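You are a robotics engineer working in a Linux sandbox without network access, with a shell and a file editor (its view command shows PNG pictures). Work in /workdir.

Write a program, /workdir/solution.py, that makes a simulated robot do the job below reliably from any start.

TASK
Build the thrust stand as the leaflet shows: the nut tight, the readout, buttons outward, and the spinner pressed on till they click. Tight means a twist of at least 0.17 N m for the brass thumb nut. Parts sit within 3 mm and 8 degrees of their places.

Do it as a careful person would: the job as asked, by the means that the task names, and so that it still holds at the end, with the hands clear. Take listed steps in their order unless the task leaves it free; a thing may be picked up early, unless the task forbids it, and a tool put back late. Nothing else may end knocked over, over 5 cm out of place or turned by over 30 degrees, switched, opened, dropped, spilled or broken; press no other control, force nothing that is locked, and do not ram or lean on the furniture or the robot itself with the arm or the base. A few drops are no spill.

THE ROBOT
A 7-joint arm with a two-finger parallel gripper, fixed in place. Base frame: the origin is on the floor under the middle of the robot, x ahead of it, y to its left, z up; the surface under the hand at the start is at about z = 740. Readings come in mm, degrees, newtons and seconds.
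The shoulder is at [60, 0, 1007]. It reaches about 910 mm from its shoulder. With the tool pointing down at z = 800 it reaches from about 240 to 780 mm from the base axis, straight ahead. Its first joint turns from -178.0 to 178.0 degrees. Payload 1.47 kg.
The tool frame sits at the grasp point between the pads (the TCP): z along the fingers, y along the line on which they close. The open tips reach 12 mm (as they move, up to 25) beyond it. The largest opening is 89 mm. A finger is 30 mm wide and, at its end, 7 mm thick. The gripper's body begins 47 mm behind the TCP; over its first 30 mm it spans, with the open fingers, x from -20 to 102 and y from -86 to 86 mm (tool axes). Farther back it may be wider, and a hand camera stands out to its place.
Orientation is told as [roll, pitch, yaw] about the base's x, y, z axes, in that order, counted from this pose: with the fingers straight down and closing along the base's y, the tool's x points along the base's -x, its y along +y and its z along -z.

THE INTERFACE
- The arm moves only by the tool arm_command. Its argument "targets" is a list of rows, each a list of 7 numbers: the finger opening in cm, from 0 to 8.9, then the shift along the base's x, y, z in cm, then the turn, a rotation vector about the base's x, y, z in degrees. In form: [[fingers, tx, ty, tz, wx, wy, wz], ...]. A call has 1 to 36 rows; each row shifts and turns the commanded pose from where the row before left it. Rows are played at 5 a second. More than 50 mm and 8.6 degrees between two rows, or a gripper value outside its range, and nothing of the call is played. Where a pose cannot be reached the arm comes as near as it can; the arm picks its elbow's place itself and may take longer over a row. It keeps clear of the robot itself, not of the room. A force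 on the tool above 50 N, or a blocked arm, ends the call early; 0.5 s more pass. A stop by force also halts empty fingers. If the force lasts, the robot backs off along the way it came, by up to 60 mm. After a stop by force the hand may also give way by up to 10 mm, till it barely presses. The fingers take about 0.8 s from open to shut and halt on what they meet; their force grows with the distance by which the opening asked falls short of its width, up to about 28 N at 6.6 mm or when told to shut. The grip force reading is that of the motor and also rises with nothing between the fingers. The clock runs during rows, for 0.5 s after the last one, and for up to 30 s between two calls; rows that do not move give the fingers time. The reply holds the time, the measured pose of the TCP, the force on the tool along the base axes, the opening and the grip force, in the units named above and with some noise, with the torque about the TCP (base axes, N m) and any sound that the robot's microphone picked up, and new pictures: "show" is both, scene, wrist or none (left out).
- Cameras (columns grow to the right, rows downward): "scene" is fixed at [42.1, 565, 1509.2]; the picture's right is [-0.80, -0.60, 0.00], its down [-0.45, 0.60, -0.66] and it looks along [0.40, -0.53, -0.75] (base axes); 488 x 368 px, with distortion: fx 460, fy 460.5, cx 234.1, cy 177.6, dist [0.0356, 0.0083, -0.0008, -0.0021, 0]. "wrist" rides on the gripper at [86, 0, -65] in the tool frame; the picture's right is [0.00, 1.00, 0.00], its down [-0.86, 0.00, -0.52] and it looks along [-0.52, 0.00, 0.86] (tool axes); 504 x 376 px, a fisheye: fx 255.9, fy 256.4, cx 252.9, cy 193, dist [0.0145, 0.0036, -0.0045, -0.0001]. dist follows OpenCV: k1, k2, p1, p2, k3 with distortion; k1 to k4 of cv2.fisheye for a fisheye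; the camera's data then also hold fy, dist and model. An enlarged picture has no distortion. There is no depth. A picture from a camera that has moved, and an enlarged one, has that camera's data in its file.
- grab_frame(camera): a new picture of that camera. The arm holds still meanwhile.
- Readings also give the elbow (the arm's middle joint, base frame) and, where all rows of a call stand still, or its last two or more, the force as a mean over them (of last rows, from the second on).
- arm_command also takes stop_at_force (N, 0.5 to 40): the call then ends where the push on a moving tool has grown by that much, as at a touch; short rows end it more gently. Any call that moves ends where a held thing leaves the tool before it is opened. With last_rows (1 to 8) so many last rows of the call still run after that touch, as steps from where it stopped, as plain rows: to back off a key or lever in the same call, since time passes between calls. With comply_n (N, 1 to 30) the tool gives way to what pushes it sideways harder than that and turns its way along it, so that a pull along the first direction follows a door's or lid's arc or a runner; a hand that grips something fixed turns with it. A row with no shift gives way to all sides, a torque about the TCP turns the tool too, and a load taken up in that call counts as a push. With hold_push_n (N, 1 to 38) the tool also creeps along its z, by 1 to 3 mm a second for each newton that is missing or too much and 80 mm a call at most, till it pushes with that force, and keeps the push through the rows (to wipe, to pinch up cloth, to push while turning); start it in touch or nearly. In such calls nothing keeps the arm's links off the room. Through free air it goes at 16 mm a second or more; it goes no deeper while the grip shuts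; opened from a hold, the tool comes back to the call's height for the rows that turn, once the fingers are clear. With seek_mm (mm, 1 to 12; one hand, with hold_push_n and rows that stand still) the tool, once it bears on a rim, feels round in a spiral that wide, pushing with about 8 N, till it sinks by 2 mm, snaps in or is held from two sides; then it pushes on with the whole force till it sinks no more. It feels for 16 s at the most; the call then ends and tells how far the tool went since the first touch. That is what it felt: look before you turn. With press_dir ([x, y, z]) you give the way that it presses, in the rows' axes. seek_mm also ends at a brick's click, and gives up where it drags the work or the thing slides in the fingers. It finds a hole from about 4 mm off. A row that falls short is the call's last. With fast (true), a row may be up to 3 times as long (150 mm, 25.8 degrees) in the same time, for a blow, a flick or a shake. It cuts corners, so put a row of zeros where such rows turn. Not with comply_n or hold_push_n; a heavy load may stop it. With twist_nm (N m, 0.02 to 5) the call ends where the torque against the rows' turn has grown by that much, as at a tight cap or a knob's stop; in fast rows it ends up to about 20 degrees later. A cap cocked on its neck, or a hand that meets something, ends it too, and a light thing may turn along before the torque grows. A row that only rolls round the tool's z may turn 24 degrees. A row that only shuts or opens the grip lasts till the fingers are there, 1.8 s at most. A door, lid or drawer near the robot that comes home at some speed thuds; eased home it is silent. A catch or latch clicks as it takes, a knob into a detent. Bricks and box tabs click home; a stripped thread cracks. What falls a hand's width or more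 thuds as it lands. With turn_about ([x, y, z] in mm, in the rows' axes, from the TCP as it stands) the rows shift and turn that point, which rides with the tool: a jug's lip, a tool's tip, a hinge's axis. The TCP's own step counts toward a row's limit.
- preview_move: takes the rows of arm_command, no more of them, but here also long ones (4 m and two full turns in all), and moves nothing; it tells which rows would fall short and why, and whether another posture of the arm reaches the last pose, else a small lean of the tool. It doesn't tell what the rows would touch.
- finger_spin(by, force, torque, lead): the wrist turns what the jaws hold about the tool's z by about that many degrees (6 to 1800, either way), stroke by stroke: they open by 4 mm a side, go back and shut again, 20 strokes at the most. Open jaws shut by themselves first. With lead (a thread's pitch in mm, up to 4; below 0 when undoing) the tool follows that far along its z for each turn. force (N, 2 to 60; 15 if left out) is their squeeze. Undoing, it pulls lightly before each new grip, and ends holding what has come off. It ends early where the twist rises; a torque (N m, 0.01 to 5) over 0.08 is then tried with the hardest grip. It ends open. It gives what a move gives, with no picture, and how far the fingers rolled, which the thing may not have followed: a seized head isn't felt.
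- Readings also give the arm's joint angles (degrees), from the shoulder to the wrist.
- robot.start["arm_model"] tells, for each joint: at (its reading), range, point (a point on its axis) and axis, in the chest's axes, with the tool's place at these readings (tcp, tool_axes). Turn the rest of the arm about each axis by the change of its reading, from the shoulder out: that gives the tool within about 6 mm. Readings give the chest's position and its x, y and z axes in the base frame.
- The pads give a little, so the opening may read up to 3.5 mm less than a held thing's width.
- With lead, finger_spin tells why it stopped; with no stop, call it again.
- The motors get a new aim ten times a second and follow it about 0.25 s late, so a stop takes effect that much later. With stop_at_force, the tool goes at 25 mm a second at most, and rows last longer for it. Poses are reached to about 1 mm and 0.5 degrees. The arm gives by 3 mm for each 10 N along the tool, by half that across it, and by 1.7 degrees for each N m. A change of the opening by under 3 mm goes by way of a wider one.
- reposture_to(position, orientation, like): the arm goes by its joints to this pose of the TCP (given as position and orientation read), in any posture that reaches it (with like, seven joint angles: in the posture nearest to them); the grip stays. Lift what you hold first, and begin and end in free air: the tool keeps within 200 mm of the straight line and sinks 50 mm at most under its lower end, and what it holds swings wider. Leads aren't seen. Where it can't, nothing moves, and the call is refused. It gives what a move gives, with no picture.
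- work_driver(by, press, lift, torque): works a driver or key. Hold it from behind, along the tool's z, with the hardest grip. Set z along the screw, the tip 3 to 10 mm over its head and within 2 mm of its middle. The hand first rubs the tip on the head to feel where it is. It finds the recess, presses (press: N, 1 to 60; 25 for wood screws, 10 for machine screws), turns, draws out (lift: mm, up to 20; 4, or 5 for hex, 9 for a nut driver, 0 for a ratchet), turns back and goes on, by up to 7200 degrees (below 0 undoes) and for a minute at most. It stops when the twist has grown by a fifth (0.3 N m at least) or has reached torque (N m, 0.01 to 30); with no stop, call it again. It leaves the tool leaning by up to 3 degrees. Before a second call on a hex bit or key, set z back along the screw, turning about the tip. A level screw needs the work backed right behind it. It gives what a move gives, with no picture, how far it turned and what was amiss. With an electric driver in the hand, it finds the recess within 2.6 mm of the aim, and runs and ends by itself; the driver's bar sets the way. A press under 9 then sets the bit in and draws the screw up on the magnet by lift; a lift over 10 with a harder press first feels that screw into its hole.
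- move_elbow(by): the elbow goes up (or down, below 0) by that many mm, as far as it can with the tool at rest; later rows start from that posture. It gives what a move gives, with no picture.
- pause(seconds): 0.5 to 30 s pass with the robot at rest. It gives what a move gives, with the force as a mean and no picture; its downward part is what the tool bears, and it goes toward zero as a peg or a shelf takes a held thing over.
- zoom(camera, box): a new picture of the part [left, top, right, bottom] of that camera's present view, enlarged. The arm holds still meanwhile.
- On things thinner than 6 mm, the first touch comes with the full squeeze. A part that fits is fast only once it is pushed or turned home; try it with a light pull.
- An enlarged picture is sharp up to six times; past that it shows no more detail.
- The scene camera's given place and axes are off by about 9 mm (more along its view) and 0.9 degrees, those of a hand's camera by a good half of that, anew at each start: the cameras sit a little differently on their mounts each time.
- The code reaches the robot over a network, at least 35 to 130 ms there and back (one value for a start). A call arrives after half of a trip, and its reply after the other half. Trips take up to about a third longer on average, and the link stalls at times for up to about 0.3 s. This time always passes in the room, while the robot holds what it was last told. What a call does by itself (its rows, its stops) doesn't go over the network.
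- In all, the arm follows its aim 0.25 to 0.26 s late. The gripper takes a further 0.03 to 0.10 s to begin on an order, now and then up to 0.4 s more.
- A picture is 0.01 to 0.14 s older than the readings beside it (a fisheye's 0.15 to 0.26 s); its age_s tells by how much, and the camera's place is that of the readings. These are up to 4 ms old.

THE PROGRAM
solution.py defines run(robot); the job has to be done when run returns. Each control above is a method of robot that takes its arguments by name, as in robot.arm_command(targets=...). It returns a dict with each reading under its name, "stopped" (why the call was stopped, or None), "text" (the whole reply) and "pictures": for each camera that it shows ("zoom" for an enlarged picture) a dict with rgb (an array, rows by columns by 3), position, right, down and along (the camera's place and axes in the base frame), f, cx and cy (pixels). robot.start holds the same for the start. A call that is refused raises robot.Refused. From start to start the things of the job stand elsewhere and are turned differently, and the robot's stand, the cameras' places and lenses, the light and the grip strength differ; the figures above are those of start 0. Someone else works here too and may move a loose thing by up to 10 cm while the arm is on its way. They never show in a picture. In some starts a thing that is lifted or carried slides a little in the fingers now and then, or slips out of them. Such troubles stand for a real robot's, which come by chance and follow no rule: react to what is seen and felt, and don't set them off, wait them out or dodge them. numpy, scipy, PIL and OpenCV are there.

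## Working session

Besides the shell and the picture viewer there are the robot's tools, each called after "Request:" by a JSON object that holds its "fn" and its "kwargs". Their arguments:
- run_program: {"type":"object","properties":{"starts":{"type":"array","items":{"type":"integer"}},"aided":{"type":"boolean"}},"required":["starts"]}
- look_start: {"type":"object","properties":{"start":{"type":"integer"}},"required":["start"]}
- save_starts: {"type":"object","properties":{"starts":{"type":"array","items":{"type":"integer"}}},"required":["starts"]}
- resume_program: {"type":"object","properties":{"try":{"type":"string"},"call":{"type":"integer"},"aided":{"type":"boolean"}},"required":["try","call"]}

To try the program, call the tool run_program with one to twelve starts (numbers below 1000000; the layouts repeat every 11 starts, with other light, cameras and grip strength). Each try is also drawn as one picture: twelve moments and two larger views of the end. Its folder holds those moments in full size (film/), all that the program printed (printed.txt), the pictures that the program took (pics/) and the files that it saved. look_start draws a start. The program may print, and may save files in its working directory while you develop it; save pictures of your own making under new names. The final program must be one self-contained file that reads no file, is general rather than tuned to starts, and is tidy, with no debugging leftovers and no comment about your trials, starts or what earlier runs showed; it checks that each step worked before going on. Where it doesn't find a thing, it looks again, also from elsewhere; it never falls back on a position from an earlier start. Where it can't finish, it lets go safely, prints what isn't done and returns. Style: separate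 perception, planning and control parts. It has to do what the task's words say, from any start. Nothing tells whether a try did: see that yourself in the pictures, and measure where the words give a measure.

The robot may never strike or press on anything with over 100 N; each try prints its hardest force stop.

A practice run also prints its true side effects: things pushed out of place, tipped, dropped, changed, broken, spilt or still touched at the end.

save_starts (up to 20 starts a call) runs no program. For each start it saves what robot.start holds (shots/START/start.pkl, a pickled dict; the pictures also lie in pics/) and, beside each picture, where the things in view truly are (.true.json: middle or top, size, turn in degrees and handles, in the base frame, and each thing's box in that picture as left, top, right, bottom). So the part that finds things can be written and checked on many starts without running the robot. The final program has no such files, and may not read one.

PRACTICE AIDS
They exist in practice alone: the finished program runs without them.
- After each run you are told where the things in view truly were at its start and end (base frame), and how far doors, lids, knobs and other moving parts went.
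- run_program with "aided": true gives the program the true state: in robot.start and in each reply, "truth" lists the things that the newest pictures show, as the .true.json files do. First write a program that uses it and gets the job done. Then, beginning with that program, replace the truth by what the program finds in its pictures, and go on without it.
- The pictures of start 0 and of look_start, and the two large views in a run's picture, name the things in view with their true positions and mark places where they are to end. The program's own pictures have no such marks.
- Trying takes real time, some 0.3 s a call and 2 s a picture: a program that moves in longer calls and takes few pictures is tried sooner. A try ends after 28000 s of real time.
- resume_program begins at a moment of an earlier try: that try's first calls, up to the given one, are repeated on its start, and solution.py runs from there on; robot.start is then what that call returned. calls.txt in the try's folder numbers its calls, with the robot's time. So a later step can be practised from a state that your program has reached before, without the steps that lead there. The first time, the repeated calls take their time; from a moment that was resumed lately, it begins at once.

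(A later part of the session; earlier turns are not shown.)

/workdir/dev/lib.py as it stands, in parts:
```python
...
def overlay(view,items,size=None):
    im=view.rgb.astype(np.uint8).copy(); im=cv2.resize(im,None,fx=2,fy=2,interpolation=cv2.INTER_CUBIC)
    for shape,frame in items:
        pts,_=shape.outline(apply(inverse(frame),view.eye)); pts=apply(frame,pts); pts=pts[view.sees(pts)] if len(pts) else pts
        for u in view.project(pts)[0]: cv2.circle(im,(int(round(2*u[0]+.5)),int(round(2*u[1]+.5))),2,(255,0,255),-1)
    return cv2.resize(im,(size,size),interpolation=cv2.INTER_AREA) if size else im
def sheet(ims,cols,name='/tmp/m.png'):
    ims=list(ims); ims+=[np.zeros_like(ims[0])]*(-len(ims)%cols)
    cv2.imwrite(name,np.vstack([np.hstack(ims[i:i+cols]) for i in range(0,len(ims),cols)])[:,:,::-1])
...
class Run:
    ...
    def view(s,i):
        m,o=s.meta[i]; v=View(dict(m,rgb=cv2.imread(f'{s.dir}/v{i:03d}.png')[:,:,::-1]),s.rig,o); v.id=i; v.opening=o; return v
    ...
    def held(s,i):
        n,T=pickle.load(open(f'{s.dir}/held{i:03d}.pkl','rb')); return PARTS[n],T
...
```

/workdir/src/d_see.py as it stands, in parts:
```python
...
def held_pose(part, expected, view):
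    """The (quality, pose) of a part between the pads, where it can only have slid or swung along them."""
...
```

```bash
cd /workdir; cut -c1-200 runs/015_start1/printed.txt | sed -n 1,110p
```

```text
[  59    42 #22]  flat 0.74 [785.7 147.4 739.2   0.    0.  -98.7]
[  87    71 #34] calib [528.3 181.7 748.2   0.   -0.  -92.1] [-1.3 -1.3  2.3 -0.8  0.3 -0.7] [0.69 0.67 0.72 0.71 0.69 0.65] [24, 26, 28, 30, 32, 34]
[  92    71 #34]  flat 0.79 [558.5 181.1 748.2  -0.    0.  -92.2]
[  97    71 #34]  sight propeller 0.7 [611.1  -1.5 751.6  -0.    0.  103.1] 2
[ 100    71 #34]  sight motor post 0.58 [638.3 425.  749.7   0.   -0.   44.8] 2
[ 103    71 #34]  sight readout 0.63 [431.4 429.8 748.4  -0.5  -2.3 -77. ] 2
[ 108    71 #34]  sight motor 0.46 [687.3 -62.3 747.4  -0.   -0.   28.8] 2
[ 109    71 #34]  sight thumb nut 0.64 [720.7 300.7 740.6   0.    0.   -0.1] 2
[ 163    71 #34]  sight load cell 0.51 [ 413.8  133.3  746.7   10.    10.1 -135.1] 2
[ 172    71 #34]  sight spinner 0.44 [ 561.5 -117.5  743.5  -11.1   10.    -0.5] 2
[ 202   110 #38] inspect readout True [432.2 430.6 748.4   0.    0.  -76.5] [0.82 0.83] [36, 38] 
[ 202   110 #38] move readout FIT 38 56.0 tilt 0 0 at [ 0.  0. 29.]
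[ 211   119 #41]  confirm True [432.2 430.6 748.3   0.    0.  -76.5] [0.82 0.83 0.8 ]
[ 214   123 #42]    feel False  err [ 1.27 -0.29  0.22] F [-0.4, 0.2, -0.5] T [0.0, 0.02, 0.04] w 56.0 
[ 216   124 #43]    shut 38.0 28.3 [0.0, 0.9, 0.1]
[ 226   131 #46]  base [528.4 181.9 748.2  -0.   -0.  -92.1] [0.17 0.2 ] 0.57
[ 229   131 #47]  held 47 0.68 0.44 shift [ 0.2  -0.31 -0.03] turn [-0.84 -0.4  -0.29]
[ 232   133 #48]    start off [-0.22 -0.71 14.74] [ 14.  16.  10. 126.  -5.  39. -60.]
[ 235   135 #49]    feel True  err [0. 0. 0.] F [-0.9, -0.2, -0.4] T [0.0, 0.05, 0.03] w 38.0 off [ 0.58 -0.51  9.24]
[ 242   139 #51]    push None (9.0, 9) err [0. 0. 0.] F [1.7, 0.8, 1.0] T [0.17, -0.08, -0.02] w 38.0 off [ 0.08 -0.47  5.84]
[ 258   147 #52]    note stopped in row 6: it sank and bears again, or is held from two sides; the commanded pose i snap [14.5, 18.5, 10.5, 124.4, -5.4, 38.7, -58.3] 38.0
[ 258   147 #52]    seek None  err [0. 0. 0.] F [-0.3, 1.1, 1.7] T [-0.14, 0.01, -0.08] w 38.0 off [-0.1  -0.59  0.25]
[ 267   151 #54]    push None (9.0,) err [0. 0. 0.] F [1.4, 1.1, 2.8] T [0.0, -0.05, -0.12] w 38.0 off [-0.11 -0.6   0.35]
[ 285   163 #61] inspect readout True [495.1 203.  766.1   0.   -0.  -92.8] [0.75 0.83] [59, 61] [0.16 0.41 0.74]
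[ 299   172 #65] inspect load cell True [ 414.   133.5  747.3   10.3    9.6 -134.9] [0.64 0.69] [63, 65] 
[ 301   172 #65] move load cell FIT 22 40.0 tilt 14 0 at [-24.   0.  30.]
[ 310   180 #68]  confirm True [ 414.   133.5  747.4   10.1    9.6 -134.9] [0.64 0.69 0.72]
[ 314   184 #69]    feel False  err [2.34 0.47 0.2 ] F [-0.4, -0.2, 0.1] T [-0.02, -0.01, 0.0] w 39.7 
[ 317   186 #70]    shut 21.9 28.1 [-0.3, 0.5, 0.1]
[ 332   192 #73]  base [528.4 181.4 748.2  -0.   -0.  -92. ] [-0.06 -0.51] 0.54
[ 335   192 #74]  held 74 0.62 0.43 shift [-0.37 -0.36 -0.45] turn [-0.16 -0.36  0.06]
[ 339   195 #75]    start off [ 0.07  0.17 37.29] [ 13.  22.  12. 110.  -6.  48. -60.]
[ 349   200 #76]    feel True  err [0. 0. 0.] F [0.1, -0.3, 1.0] T [0.04, 0.01, -0.02] w 21.9 off [ 0.56  0.37 -0.21]
[ 364   212 #83] inspect load cell True [551.2 188.9 775.8  -0.    0.  -92. ] [0.76 0.69] [81, 83] [ 0.63 -0.43  0.02]
[ 375   222 #87] inspect thumb nut True [720.6 300.3 740.6  -0.   -0.   -0.8] [0.63 0.77] [85, 87] 
[ 376   222 #87] move thumb nut DOWN [446.3 385.6 748.2   0.    0.   74.9] 24 42.0 tilt 8 7 at [-3.  0. 29.]
[ 384   232 #90]  confirm True [720.6 300.3 740.6  -0.   -0.   -1.2] [0.65 0.76 0.65]
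[ 387   235 #91]    feel False  err [0.14 0.43 1.3 ] F [0.1, 0.0, 0.3] T [0.04, 0.01, 0.02] w 41.8 
[ 388   237 #92]    shut 22.3 28.6 [0.1, 0.5, 0.6]
[ 411   251 #96]  held 96 0.55 0.49 shift [-1.09 -0.22  1.05] turn [ 0.06  0.38 -0.01]
[ 417   256 #98]    feel True  err [0. 0. 0.] F [1.2, -0.2, 0.5] T [0.01, -0.02, -0.02] w 22.3 
[ 432   268 #105] inspect thumb nut True [445.8 385.  748.4   0.   -0.   74.9] [0.68 0.7 ] [103, 105] 
[ 432   268 #105] move thumb nut FIT 24 42.0 tilt 0 0 at [ 0.  0. 29.]
[ 438   273 #108]  confirm True [445.8 385.1 748.4   0.   -0.   74.9] [0.68 0.7  0.66]
[ 441   277 #109]    feel False  err [-0.25 -0.14  0.51] F [1.2, 0.1, -0.6] T [0.01, 0.03, -0.02] w 42.1 
[ 443   279 #110]    shut 23.3 27.6 [0.3, -0.2, -0.5]
[ 454   285 #113]  base [528.5 181.8 748.2  -0.   -0.  -92. ] [0.15 0.42] 0.66
[ 457   285 #114]  held 114 0.61 0.54 shift [-0.74 -0.25  0.89] turn [-0.07 -0.69 -0.  ]
[ 460   288 #115]    start off [ 0.31  0.38 10.92] [ 44.  23. -21. 111.  11.  48. -11.]
[ 463   290 #116]    feel True  err [0. 0. 0.] F [-0.6, 0.0, -0.9] T [0.01, 0.02, -0.03] w 23.3 off [-0.71 -0.47 -0.48]
[ 477   302 #123] inspect thumb nut True [552.  220.8 802.5   0.    0.   -0. ] [0.68 0.7 ] [121, 123] [0.16 6.24 0.  ]
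[ 485   314 #126]    feel False  err [-1.09 -0.76  0.31] F [0.2, -0.3, -1.3] T [0.0, -0.01, 0.02] w 35.5 
[ 593   376 #127]    spin False  err [0. 0. 0.] F [-0.7, 0.8, 0.2] T [-0.02, 0.0, 0.0] w 34.6 
[ 751   451 #128]    note the twist at the wrist rose to the torque asked for None [36.3, 23.7, -13.5, 111.1, 8.4, 45.8, 79.0] 34.6
[ 751   451 #128]    spin True  err [0. 0. 0.] F [-0.7, 0.1, -0.1] T [0.01, 0.01, 0.01] w 34.6 
[ 769   463 #135] inspect thumb nut True [551.9 220.7 796.2  -0.   -0.   -0.2] [0.68 0.7 ] [133, 135] [ 0.31 -0.08  0.  ]
[ 785   473 #139] inspect motor post True [639.1 424.3 748.1  -0.   -0.   45.3] [0.68 0.68] [137, 139] 
[ 786   473 #139] move motor post DOWN [466.2 384.8 748.2   0.    0.   43.4] 22 40.0 tilt 8 7 at [-2.  0. 60.]
[ 799   483 #142]  confirm True [639.1 424.2 748.2   0.   -0.   45.1] [0.67 0.67 0.71]
[ 804   487 #143]    feel False  err [ 0.61  0.99 -0.35] F [0.5, 0.4, 0.5] T [-0.02, 0.03, 0.0] w 40.3 
[ 806   488 #144]    shut 22.2 27.6 [0.9, -0.6, 0.8]
[ 818   494 #147]  held 147 0.58 0.32 shift [-0.6  -0.19 -0.31] turn [-0.46  0.14 -0.08]
[ 825   499 #149]    feel True  err [0. 0. 0.] F [0.3, 0.3, 0.3] T [0.02, 0.01, 0.0] w 22.2 
[ 841   511 #156] inspect motor post True [466.8 385.  748.1  -0.    0.   43.9] [0.72 0.72] [154, 156] 
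[ 842   511 #156] move motor post FIT 22 40.0 tilt 0 0 at [ 0.  0. 60.]
[ 848   516 #159]  confirm True [466.8 384.9 748.   -0.    0.   44. ] [0.72 0.72 0.64]
[ 851   520 #160]    feel False  err [ 1.09 -0.3  -0.47] F [-0.1, 0.0, -0.2] T [-0.02, 0.03, 0.03] w 39.5 
[ 853   521 #161]    shut 22.2 28.1 [-0.7, -0.3, 0.1]
[ 866   528 #164]  base [528.1 181.4 748.2  -0.   -0.  -92. ] [-0.41 -0.43] 0.5
[ 868   528 #165]  held 165 0.6 0.32 shift [-0.82 -0.27 -0.21] turn [ 0.47  0.31 -0.15]
[ 871   531 #166]    start off [ 0.71 -0.65 16.33] [  9.  15.   9. 115.  -4.  50. -67.]
[ 877   534 #167]    feel True  err [0. 0. 0.] F [-0.2, 0.2, -0.5] T [0.02, 0.0, -0.03] w 22.2 off [-0.2  -0.53  0.24]
[ 893   546 #174] inspect motor post True [550.  157.  796.   -0.    0.   -2.5] [0.73 0.62] [172, 174] [0.14 0.16 0.49]
[ 907   556 #178] inspect motor True [686.8 -62.9 748.2   0.    0.   29.4] [0.72 0.68] [176, 178] 
[ 920   565 #182] inspect propeller True [611.2  -2.  752.3   0.   -0.  102.9] [0.67 0.67] [180, 182] 
[ 921   565 #182] move motor FIT 30 48.0 tilt 0 0 at [ 0.  0. 28.]
[ 929   572 #185]  confirm True [686.8 -62.9 748.2   0.    0.   29.3] [0.71 0.68 0.69]
[ 933   576 #186]    feel False  err [-0.75  1.54 -0.64] F [0.7, 0.2, -1.1] T [0.0, 0.02, 0.03] w 48.3 
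[ 936   577 #187]    shut 29.7 27.9 [0.7, 0.0, -0.5]
[ 951   586 #190]  base [528.3 181.8 748.2  -0.   -0.  -92. ] [0.16 0.46] 0.52
[ 954   586 #191]  held 191 0.19 0.06 shift [16.44 -0.1  13.97] turn [ -0.37 -28.27  -0.17]
[ 959   588 #192]    start off [-0.15  1.81 14.44] [ 22.  12.  -5. 114.   2.  54.  19.]
[ 962   590 #193]    feel True  err [0. 0. 0.] F [0.0, -0.7, 1.0] T [-0.02, 0.01, -0.01] w 5.0 off [-0.15  0.61  7.74]
[ 962   590 #193] TROUBLE it has left the fingers
motor: it has left the fingers
[ 984   602 #200] inspect motor False [550.  157.  856.   -0.    0.   -2.5] False False [0. 0. 0.]
[ 998   612 #204]  sight motor 0.46 [549.4 111.5 765.7   0.    0.   -8.8] 202
[1012   623 #208] inspect motor True [548.8 111.2 763.8  -0.    0.   -9.2] [0.6  0.66] [206, 208] 
[1013   623 #208] move motor FIT 28 46.0 tilt 0 0 at [ 0.  0. 45.]
[1022   632 #211]  confirm True [549.  111.3 764.    0.    0.   -9.1] [0.59 0.66 0.7 ]
[1025   636 #212]    feel False  err [ 0.62  0.43 -0.84] F [0.3, 0.1, 0.3] T [0.0, -0.01, 0.02] w 45.6 
[1027   637 #213]    shut 28.2 27.9 [-0.2, -0.5, 0.5]
[1037   646 #216]  base [528.1 181.5 748.2  -0.   -0.  -92. ] [-0.17 -0.38] 0.52
[1040   646 #217]  held 217 0.5 0.38 shift [ 0.21 -0.04  0.14] turn [-0.99 -0.29  0.63]
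[1042   648 #218]    start off [ 0.99  1.56 13.73] [ 26.  12.  -9. 111.   2.  57.  18.]
[1044   651 #219]    feel False  err [ 0.6   0.21 -1.47] F [0.4, -0.7, -1.1] T [-0.02, -0.04, 0.05] w 28.2 off [ 0.41  0.36 -5.47]
[1060   664 #226] inspect motor False [550.  157.  856.    0.    0.   87.5] False False [0. 0. 0.]
[1075   674 #230]  sight motor 0.42 [ 550.6   76.1  763.3  178.9  -90.  -168.3] 228
[1093   687 #234] inspect motor True [ 550.4   75.8  763.8  178.9  -87.4 -169.2] [0.57 0.5 ] [232, 234] 
[1104   687 #234] move NONE
[1104   687 #234] TROUBLE there is no way to take it
motor: there is no way to take it
[1124   709 #239] inspect motor True [ 550.3   75.8  763.9 -179.6  -87.4 -170.6] [0.5 0.6] [237, 239] 
[1132   709 #239] move NONE
[1132   709 #239] TROUBLE there is no way to take it
motor: there is no way to take it
[1147   727 #244] inspect motor True [ 550.3   75.6  763.6  175.6  -87.1 -165.9] [0.58 0.49] [242, 244] 
[1155   727 #244] move NONE
[1155   727 #244] TROUBLE there is no way to take it
motor: there is no way to take it
```

View /workdir/runs/015_start1/film.png

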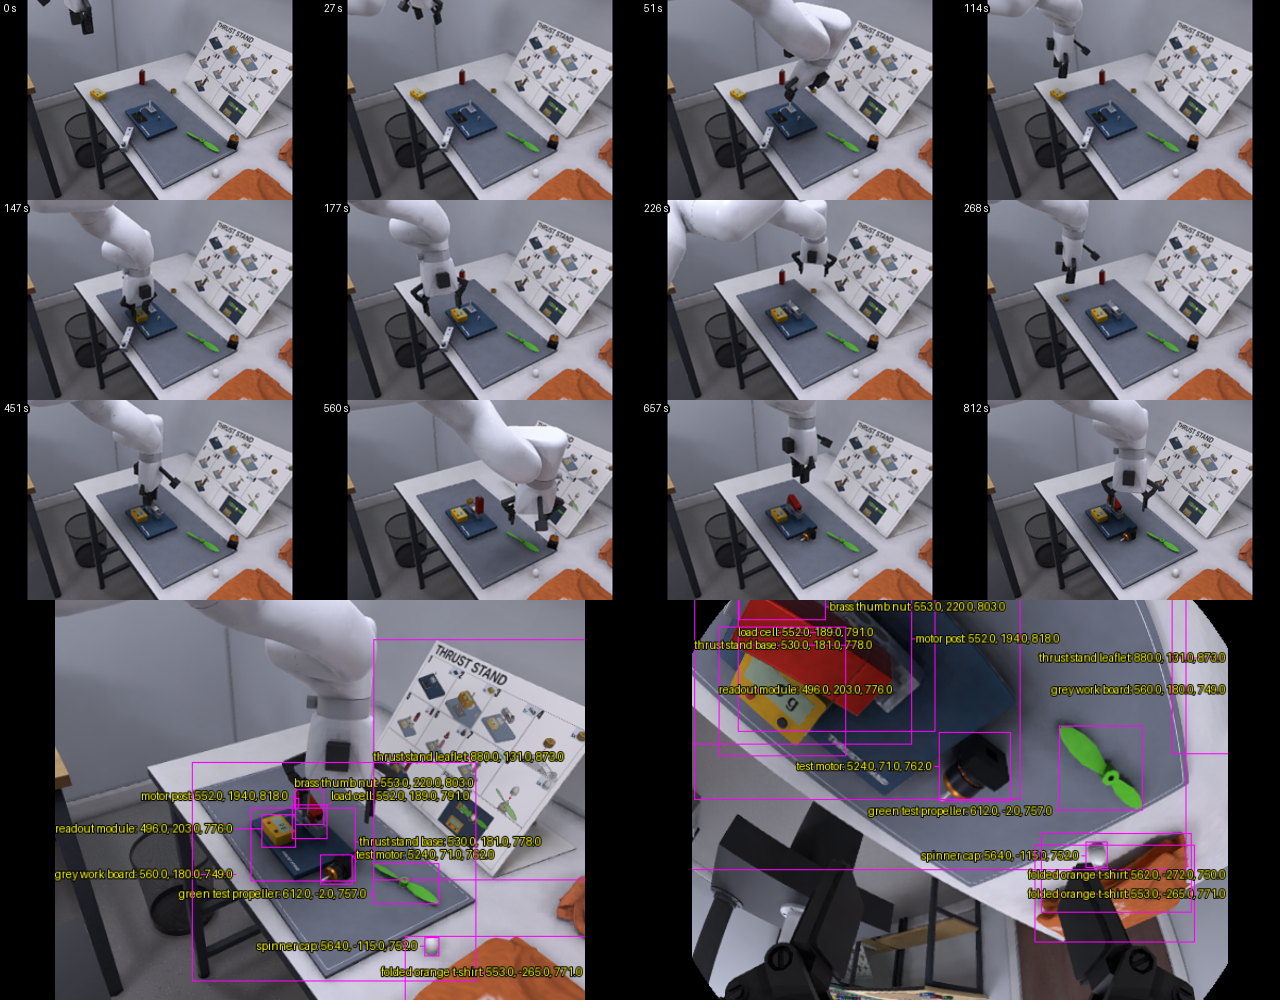

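```bash
cd /workdir && cat > /tmp/a.py <<'EOF'
exec(open('/workdir/dev/lib.py').read())
ims=[]
for n,ids in (('015_start1',(190,191,217)),('015_start3',(319,328,337))):
    r=Run(n)
    for i in ids:
        v=r.view(i)
        try: p,T=r.held(i); q,F=held_pose(p,T,v); ims.append(overlay(v,[(p.shape,F)],500))
        except FileNotFoundError: ims.append(overlay(v,[],500))
sheet(ims,3)
EOF
OMP_NUM_THREADS=1 python3 /tmp/a.py; cut -c1-190 runs/015_start3/printed.txt | grep -v -e ' base \[' -e confirm | head -125
```

```text
[  54    42 #22]  flat 0.79 [797.  231.7 735.1   0.    0.  -82.5]
[  82    70 #34] calib [554.4 228.  747.7  -0.   -0.  -89. ] [-1.6  3.2 -0.9  0.2  0.  -0.1] [0.75 0.68 0.75 0.68 0.76 0.64] [24, 26, 28, 30, 32, 34]
[  84    70 #34]  flat 0.85 [584.7 228.7 747.7   0.    0.  -89.1]
[  89    70 #34]  sight propeller 0.73 [647.4  49.7 750.9  -0.   -0.  106.1] 2
[  92    70 #34]  sight motor post 0.54 [700.  343.9 748.4  -0.   -0.   62.3] 2
[  96    70 #34]  sight readout 0.69 [439.7 325.4 747.3   0.2 -14.3   0. ] 2
[ 102    70 #34]  sight motor 0.46 [712.7  24.9 747.5  -0.    0.   42.1] 2
[ 102    70 #34]  sight thumb nut 0.7 [468.8 532.8 739.8  -0.   -0.    0.2] 2
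[ 160    70 #34]  sight load cell 0.38 [538.2 413.4 769.1 180.    0.  -86.8] 2
[ 165    70 #34]  sight spinner 0.6 [700.4  79.6 746.2   0.    0.   -0.8] 2
[ 194   108 #38] inspect readout True [439.8 325.3 747.1   0.1 -14.1   0. ] [0.8  0.79] [36, 38] 
[ 195   108 #38] move readout FIT 38 56.0 tilt 14 0 at [ 0.  0. 29.]
[ 204   118 #42]    feel False  err [ 0.68 -0.07  0.05] F [0.4, -0.4, 0.1] T [-0.03, 0.02, 0.02] w 56.0 
[ 206   120 #43]    shut 37.9 27.9 [-0.4, 0.9, -0.4]
[ 222   127 #47]  held 47 0.74 0.68 shift [-0.16  0.11 -0.26] turn [-0.21 -0.09 -0.23]
[ 226   130 #48]    start off [ 0.47 -0.21 15.21] [ 60.  26. -35. 115.  22.  45. 102.]
[ 230   131 #49]    feel True  err [0. 0. 0.] F [-0.7, -0.1, 0.4] T [-0.02, 0.02, 0.01] w 37.9 off [0.47 0.19 8.61]
[ 238   135 #51]    push None (9.0, 8) err [0. 0. 0.] F [1.8, 1.7, 2.2] T [-0.02, -0.05, -0.06] w 37.9 off [ 0.28 -0.16  5.41]
[ 255   142 #52]    note stopped in row 6: it sank and bears again, or is held from two sides; the commanded pose i snap [59.8, 28.0, -33.4, 115.7, 22.2, 42.4, 102.0] 37.9
[ 255   142 #52]    seek None  err [0. 0. 0.] F [1.8, 1.9, 0.2] T [-0.03, -0.02, -0.04] w 37.9 off [0.33 0.04 0.3 ]
[ 263   146 #54]    push None (9.0,) err [0. 0. 0.] F [-0.4, -0.2, 2.8] T [0.08, 0.03, 0.01] w 37.9 off [0.33 0.04 0.3 ]
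[ 280   158 #61] inspect readout True [519.9 247.  765.7   0.    0.  -88.9] [0.73 0.83] [59, 61] [0.29 0.44 0.01]
[ 295   167 #65] inspect load cell True [538.8 396.9 748.    0.    0.  -86.8] [0.69 0.74] [63, 65] 
[ 297   167 #65] move load cell FIT 22 40.0 tilt 0 0 at [-24.   0.  30.]
[ 309   178 #69]    feel False  err [-0.05 -0.51 -0.85] F [0.6, 0.2, -0.5] T [0.02, 0.01, 0.02] w 39.9 
[ 311   179 #70]    shut 22.0 27.6 [-0.3, -0.2, 0.3]
[ 321   184 #72]    note stopped in row 9: the held thing left the tool; the commanded pose is now the measured one None [38.7, 33.0, -3.7, 90.1, 1.8, 56.8, -57.4] 0.1
[ 321   184 #72] TROUBLE stopped in row 9: the held thing left the tool; the commanded pose is now the measured one
load cell: stopped in row 9: the held thing left the tool; the commanded pose is now the measured one
[ 352   204 #80] inspect load cell False [557.  332.4 739.7   0.    0.    0. ] False False 
[ 387   217 #84]  sight load cell 0.48 [ 539.7  390.3  767.7 -180.     0.    93.3] 82
[ 410   248 #88] inspect load cell True [539.5 396.1 748.8   0.   -0.  -86.6] [0.72 0.6 ] [86, 88] 
[ 411   248 #88] move load cell FIT 22 40.0 tilt 0 0 at [-24.   0.  30.]
[ 424   263 #93]    feel False  err [-0.25 -1.54 -0.03] F [-0.8, 0.4, 0.9] T [0.02, 0.0, -0.02] w 39.8 
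[ 427   264 #94]    shut 22.0 28.1 [-0.2, 1.0, -0.3]
[ 431   267 #95]    note stopped in row 9: the held thing left the tool; the commanded pose is now the measured one None [51.2, 41.2, -13.5, 83.2, 10.7, 56.7, 122.0] 0.1
[ 431   267 #95] TROUBLE stopped in row 9: the held thing left the tool; the commanded pose is now the measured one
load cell: stopped in row 9: the held thing left the tool; the commanded pose is now the measured one
[ 445   278 #102] inspect load cell True [537.6 401.9 747.8  -0.   -0.  -86.8] [0.67 0.71] [100, 102] 
[ 446   278 #102] move load cell FIT 22 40.0 tilt 0 0 at [-24.   0.  30.]
[ 456   290 #106]    feel False  err [-0.11 -0.71  0.32] F [-0.2, -0.3, 0.0] T [-0.01, 0.02, -0.02] w 40.0 
[ 459   292 #107]    shut 22.0 27.9 [0.1, -0.1, -0.2]
[ 478   299 #111]  held 111 0.56 0.53 shift [-0.25  0.1  -0.13] turn [ 0.02 -0.25 -0.02]
[ 481   302 #112]    start off [ 0.85  0.03 38.44] [ 12.  29.  17. 100. -10.  52. -58.]
[ 484   304 #113]    feel True  err [0. 0. 0.] F [0.0, 0.1, -1.2] T [0.04, 0.02, -0.01] w 22.0 off [ 0.65 -0.27 31.94]
[ 495   309 #115]    push None (9.0, 16) err [0. 0. 0.] F [1.6, 1.6, 0.0] T [0.05, -0.06, 0.01] w 22.0 off [-0.11 -0.07  0.16]
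[ 507   321 #122] inspect load cell True [576.1 235.8 775.8   0.    0.  -88.9] [0.77 0.71] [120, 122] [0.21 0.1  0.09]
[ 517   330 #126] inspect thumb nut True [468.9 532.4 740.   -0.   -0.    0.4] [0.72 0.71] [124, 126] 
[ 518   330 #126] move thumb nut FIT 24 42.0 tilt 0 0 at [ 0.  0. 29.]
[ 535   343 #130]    feel False  err [-0.08 -1.08 -0.67] F [-0.2, 0.3, 0.4] T [0.0, 0.02, 0.03] w 41.8 
[ 538   344 #131]    shut 23.2 27.6 [0.1, 0.2, 0.3]
[ 559   351 #135]  held 135 0.57 0.08 shift [-0.66  0.19  2.83] turn [-0.05 -0.15  0.  ]
[ 563   353 #136]    start off [ 0.1   0.24 10.98] [ 21.  29.   7. 100.  -4.  52.  -1.]
[ 568   355 #137]    feel True  err [0. 0. 0.] F [-0.3, 0.1, 0.3] T [0.0, -0.02, -0.02] w 22.1 off [-0.    0.04  0.08]
[ 589   367 #144] inspect thumb nut True [575.7 268.1 801.7  -0.   -0.   -0.1] [0.71 0.7 ] [142, 144] [0.37 5.99 0.  ]
[ 597   374 #147]    feel False  err [-0.67  0.86  0.55] F [-0.5, 0.5, -0.7] T [-0.04, 0.0, -0.02] w 36.1 
[ 724   436 #148]    spin False  err [0. 0. 0.] F [-0.7, -0.8, -0.3] T [0.0, 0.0, 0.02] w 35.3 
[ 875   511 #149]    note the twist at the wrist rose to the torque asked for None [34.1, 30.3, -8.0, 100.1, 6.3, 49.9, 67.0] 35.3
[ 875   511 #149]    spin True  err [0. 0. 0.] F [0.5, -0.5, -0.6] T [-0.03, 0.04, 0.02] w 35.3 
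[ 891   523 #156] inspect thumb nut True [575.8 268.  795.6  -0.    0.   -0.4] [0.61 0.67] [154, 156] [ 0.48 -0.09  0.  ]
[ 905   533 #160] inspect motor post True [699.6 343.  747.3  -0.   -0.   62.5] [0.61 0.69] [158, 160] 
[ 906   533 #160] move motor post DOWN [481.6 427.1 747.7   0.    0.  165.4] 22 40.0 tilt 8 8 at [ 0.  2. 60.]
[ 921   548 #165]    feel False  err [-0.24  0.61 -0.08] F [-0.2, 0.3, -0.2] T [0.0, -0.06, -0.01] w 40.2 
[ 924   550 #166]    shut 22.1 28.0 [-0.5, -1.3, 0.3]
[ 936   558 #168]    note stopped in row 24: the held thing left the tool; the commanded pose is now the measured on None [38.1, 36.3, -1.8, 87.4, 0.9, 52.1, 19.9] 0.0
[ 936   558 #168] TROUBLE stopped in row 24: the held thing left the tool; the commanded pose is now the measured one
motor post: stopped in row 24: the held thing left the tool; the commanded pose is now the measured one
[ 950   570 #175] inspect motor post False [580.2 385.5 739.7   0.    0.    0. ] False False 
[ 973   584 #183]  sight motor post 0.56 [615.6 366.  758.8  75.1 -90.   67.2] 177
[ 988   596 #187] inspect motor post True [ 615.2  365.3  758.8 -171.2  -90.   -46.5] [0.64 0.75] [185, 187] 
[ 989   596 #187] move motor post FIT 22 40.0 tilt 8 83 at [17.  0. 41.]
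[1002   610 #191]    feel False  err [-0.09  1.53 -0.51] F [-0.3, -0.7, 0.3] T [0.02, -0.03, 0.01] w 39.4 
[1005   612 #192]    shut 21.8 27.5 [0.3, -0.4, 1.6]
[1021   622 #195] TROUBLE the base is no longer where it was
motor post: the base is no longer where it was
[1023   622 #196]  held 196 0.63 0.58 shift [-0.62  0.09  0.16] turn [ 0.24  0.05 -0.09]
[1027   622 #196] TROUBLE there is no clear way
[1033   628 #197]    feel True  err [0. 0. 0.] F [0.3, -0.4, 1.5] T [0.04, 0.02, -0.01] w 21.8 
[1048   642 #204] inspect motor post True [576.8 204.3 796.    0.   -0.  -89.1] [0.73 0.72] [202, 204] [0.45 0.22 0.2 ]
[1059   652 #208] inspect motor True [712.6  24.4 747.9  -0.   -0.   42.6] [0.68 0.69] [206, 208] 
[1071   661 #212] inspect propeller True [647.3  49.4 751.8  -0.    0.  105.9] [0.66 0.65] [210, 212] 
[1085   671 #216] inspect spinner True [699.7  79.2 747.8  -0.    0.   -1.3] [0.74 0.69] [214, 216] 
[1086   671 #216] move motor FIT 30 48.0 tilt 0 0 at [ 0.  0. 28.]
[1100   683 #220]    feel False  err [0.18 0.37 0.22] F [-0.2, -0.4, -0.7] T [-0.01, 0.03, 0.0] w 47.7 
[1103   685 #221]    shut 30.0 27.5 [-0.6, -0.7, 0.2]
[1125   693 #225]  held 225 0.51 0.49 shift [ 0.32  0.15 -0.02] turn [ 0.09 -0.75 -0.11]
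[1129   696 #226]    start off [ 0.25  0.28 15.94] [ 43.  21. -24. 103.  10.  58.  14.]
[1132   698 #227]    feel True  err [0. 0. 0.] F [0.1, 0.3, -0.5] T [-0.01, 0.01, -0.02] w 30.0 off [0.55 0.43 9.34]
[1142   701 #229]    push None (9.0, 9) err [0. 0. 0.] F [0.6, 0.4, 2.6] T [0.04, 0.0, 0.01] w 30.0 off [-1.4  -0.28 -0.16]
[1155   713 #236] inspect motor True [575.8 203.8 855.4  -0.   -0.   91. ] [0.67 0.62] [234, 236] [ 1.16 -0.61  0.01]
[1166   722 #240] inspect propeller True [646.8  49.3 751.8  -0.   -0.  106. ] [0.7 0.6] [238, 240] 
[1166   722 #240] move propeller FIT 14.8 32.8 tilt 0 0 at [ 0.  0. 27.]
[1177   732 #244]    feel False  err [-0.47  0.18  1.2 ] F [0.1, -0.1, -0.5] T [0.03, -0.03, -0.01] w 32.4 
[1179   733 #245]    shut 14.9 28.0 [0.1, -0.1, -0.9]
[1195   741 #249]  held 249 0.25 0.08 shift [ 12.11   0.02 -11.96] turn [ 0.18 14.81  0.44]
[1195   741 #249] TROUBLE it has slid too far in the fingers
propeller: it has slid too far in the fingers
[1197   741 #250]  held 250 0.25 0.23 shift [-0.17 -0.05  0.12] turn [ 0.16 -0.77  0.21]
[1203   746 #251]    feel True  err [0. 0. 0.] F [-0.4, -0.1, 0.2] T [0.0, -0.04, -0.01] w 14.9 
[1217   756 #257] inspect propeller True [575.7 204.1 893.5  -0.   -0.  -93.6] [0.66 0.55] [255, 257] [0.31 0.36 4.73]
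[1233   767 #262] inspect spinner True [699.4  79.2 747.8   0.    0.   -0.8] [0.7  0.61] [259, 262] 
[1234   767 #262] move spinner FIT 20 38.0 tilt 0 0 at [ 0.  0. 27.]
[1247   779 #266]    feel False  err [ 0.05 -0.36 -0.04] F [-0.6, -0.3, 0.2] T [0.0, -0.01, -0.03] w 37.3 
[1249   780 #267]    shut 19.4 28.3 [-0.7, 0.3, -0.1]
[1267   787 #271]  held 271 0.46 0.23 shift [-1.83  0.39  0.87] turn [ 0.18 -0.46  0.  ]
[1271   790 #272]    start off [ 0.71 -0.12 12.63] [ 36.  18. -17.  99.   6.  64. -13.]
[1275   792 #273]    feel True  err [0. 0. 0.] F [-0.3, -0.4, 0.4] T [0.01, 0.02, 0.01] w 19.4 off [1.51 0.58 6.33]
[1288   796 #275]    push None (9.0, 8) err [0. 0. 0.] F [0.0, 0.2, 2.0] T [0.01, 0.01, 0.01] w 19.4 off [0.96 0.41 6.42]
[1346   813 #276]    seek None  err [ 1.2 -2.6 -0.2] F [-0.3, 1.2, 8.6] T [0.0, 0.03, 0.01] w 20.0 off [ 2.43 -2.18  6.22]
[1356   816 #278]    push None (9.0,) err [0. 0. 0.] F [0.3, 0.4, 0.2] T [0.02, -0.02, -0.02] w 19.6 off [ 1.56 -2.86  6.13]
[1364   819 #280]  held 280 0.49 0.49 shift [-0.02 -0.17  0.05] turn [ 0.06 -0.    0.  ]
[1367   821 #281]    start off [-0.41  0.33 13.42] [ 35.  18. -15.  99.   5.  64. -13.]
[1372   823 #282]    feel True  err [0. 0. 0.] F [1.4, 1.0, 0.9] T [-0.01, 0.02, 0.0] w 19.6 off [0.59 0.83 6.02]
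[1383   826 #284]    push None (9.0, 8) err [0. 0. 0.] F [1.1, 0.9, 0.1] T [-0.01, 0.0, 0.0] w 19.6 off [-0.21  0.03  6.02]
[1436   844 #285]    seek None  err [ 1.2  0.4 -0.5] F [-0.7, 0.4, 8.7] T [-0.02, 0.01, 0.03] w 19.6 off [1.29 0.5  5.51]
[1446   847 #287]    push None (9.0,) err [0. 0. 0.] F [0.4, 0.1, 0.4] T [-0.01, 0.01, 0.03] w 19.6 off [-0.45  0.4   6.02]
[1454   849 #289]  held 289 0.48 0.48 shift [ 0.02 -0.2   0.04] turn [ 0.04 -0.12 -0.  ]
[1458   852 #290]    start off [-0.34  0.35 13.22] [ 33.  17. -13.  99.   4.  64. -12.]
[1461   853 #291]    feel True  err [0. 0. 0.] F [-0.5, 0.1, 0.4] T [0.02, 0.02, -0.01] w 19.6 off [-0.04  0.35  5.82]
[1471   857 #293]    push None (9.0, 7) err [0. 0. 0.] F [0.8, 0.4, 2.6] T [0.01, 0.03, 0.01] w 19.6 off [0.36 0.45 5.82]
[1524   874 #294]    seek None  err [2.8 4.6 0.1] F [-0.7, -1.4, 8.7] T [-0.05, 0.05, -0.04] w 19.6 off [3.31 5.08 5.91]
[1535   878 #296]    push None (9.0,) err [0. 0. 0.] F [0.2, 0.1, 1.0] T [-0.02, 0.08, 0.0] w 19.6 off [1.76 4.95 6.12]
[1540   880 #297] TROUBLE it does not slide on
spinner: it does not slide on
[1542   880 #298]  held 298 0.47 0.47 shift [ 0.08 -0.22 -0.03] turn [ 0.01 -0.33 -0.  ]
```

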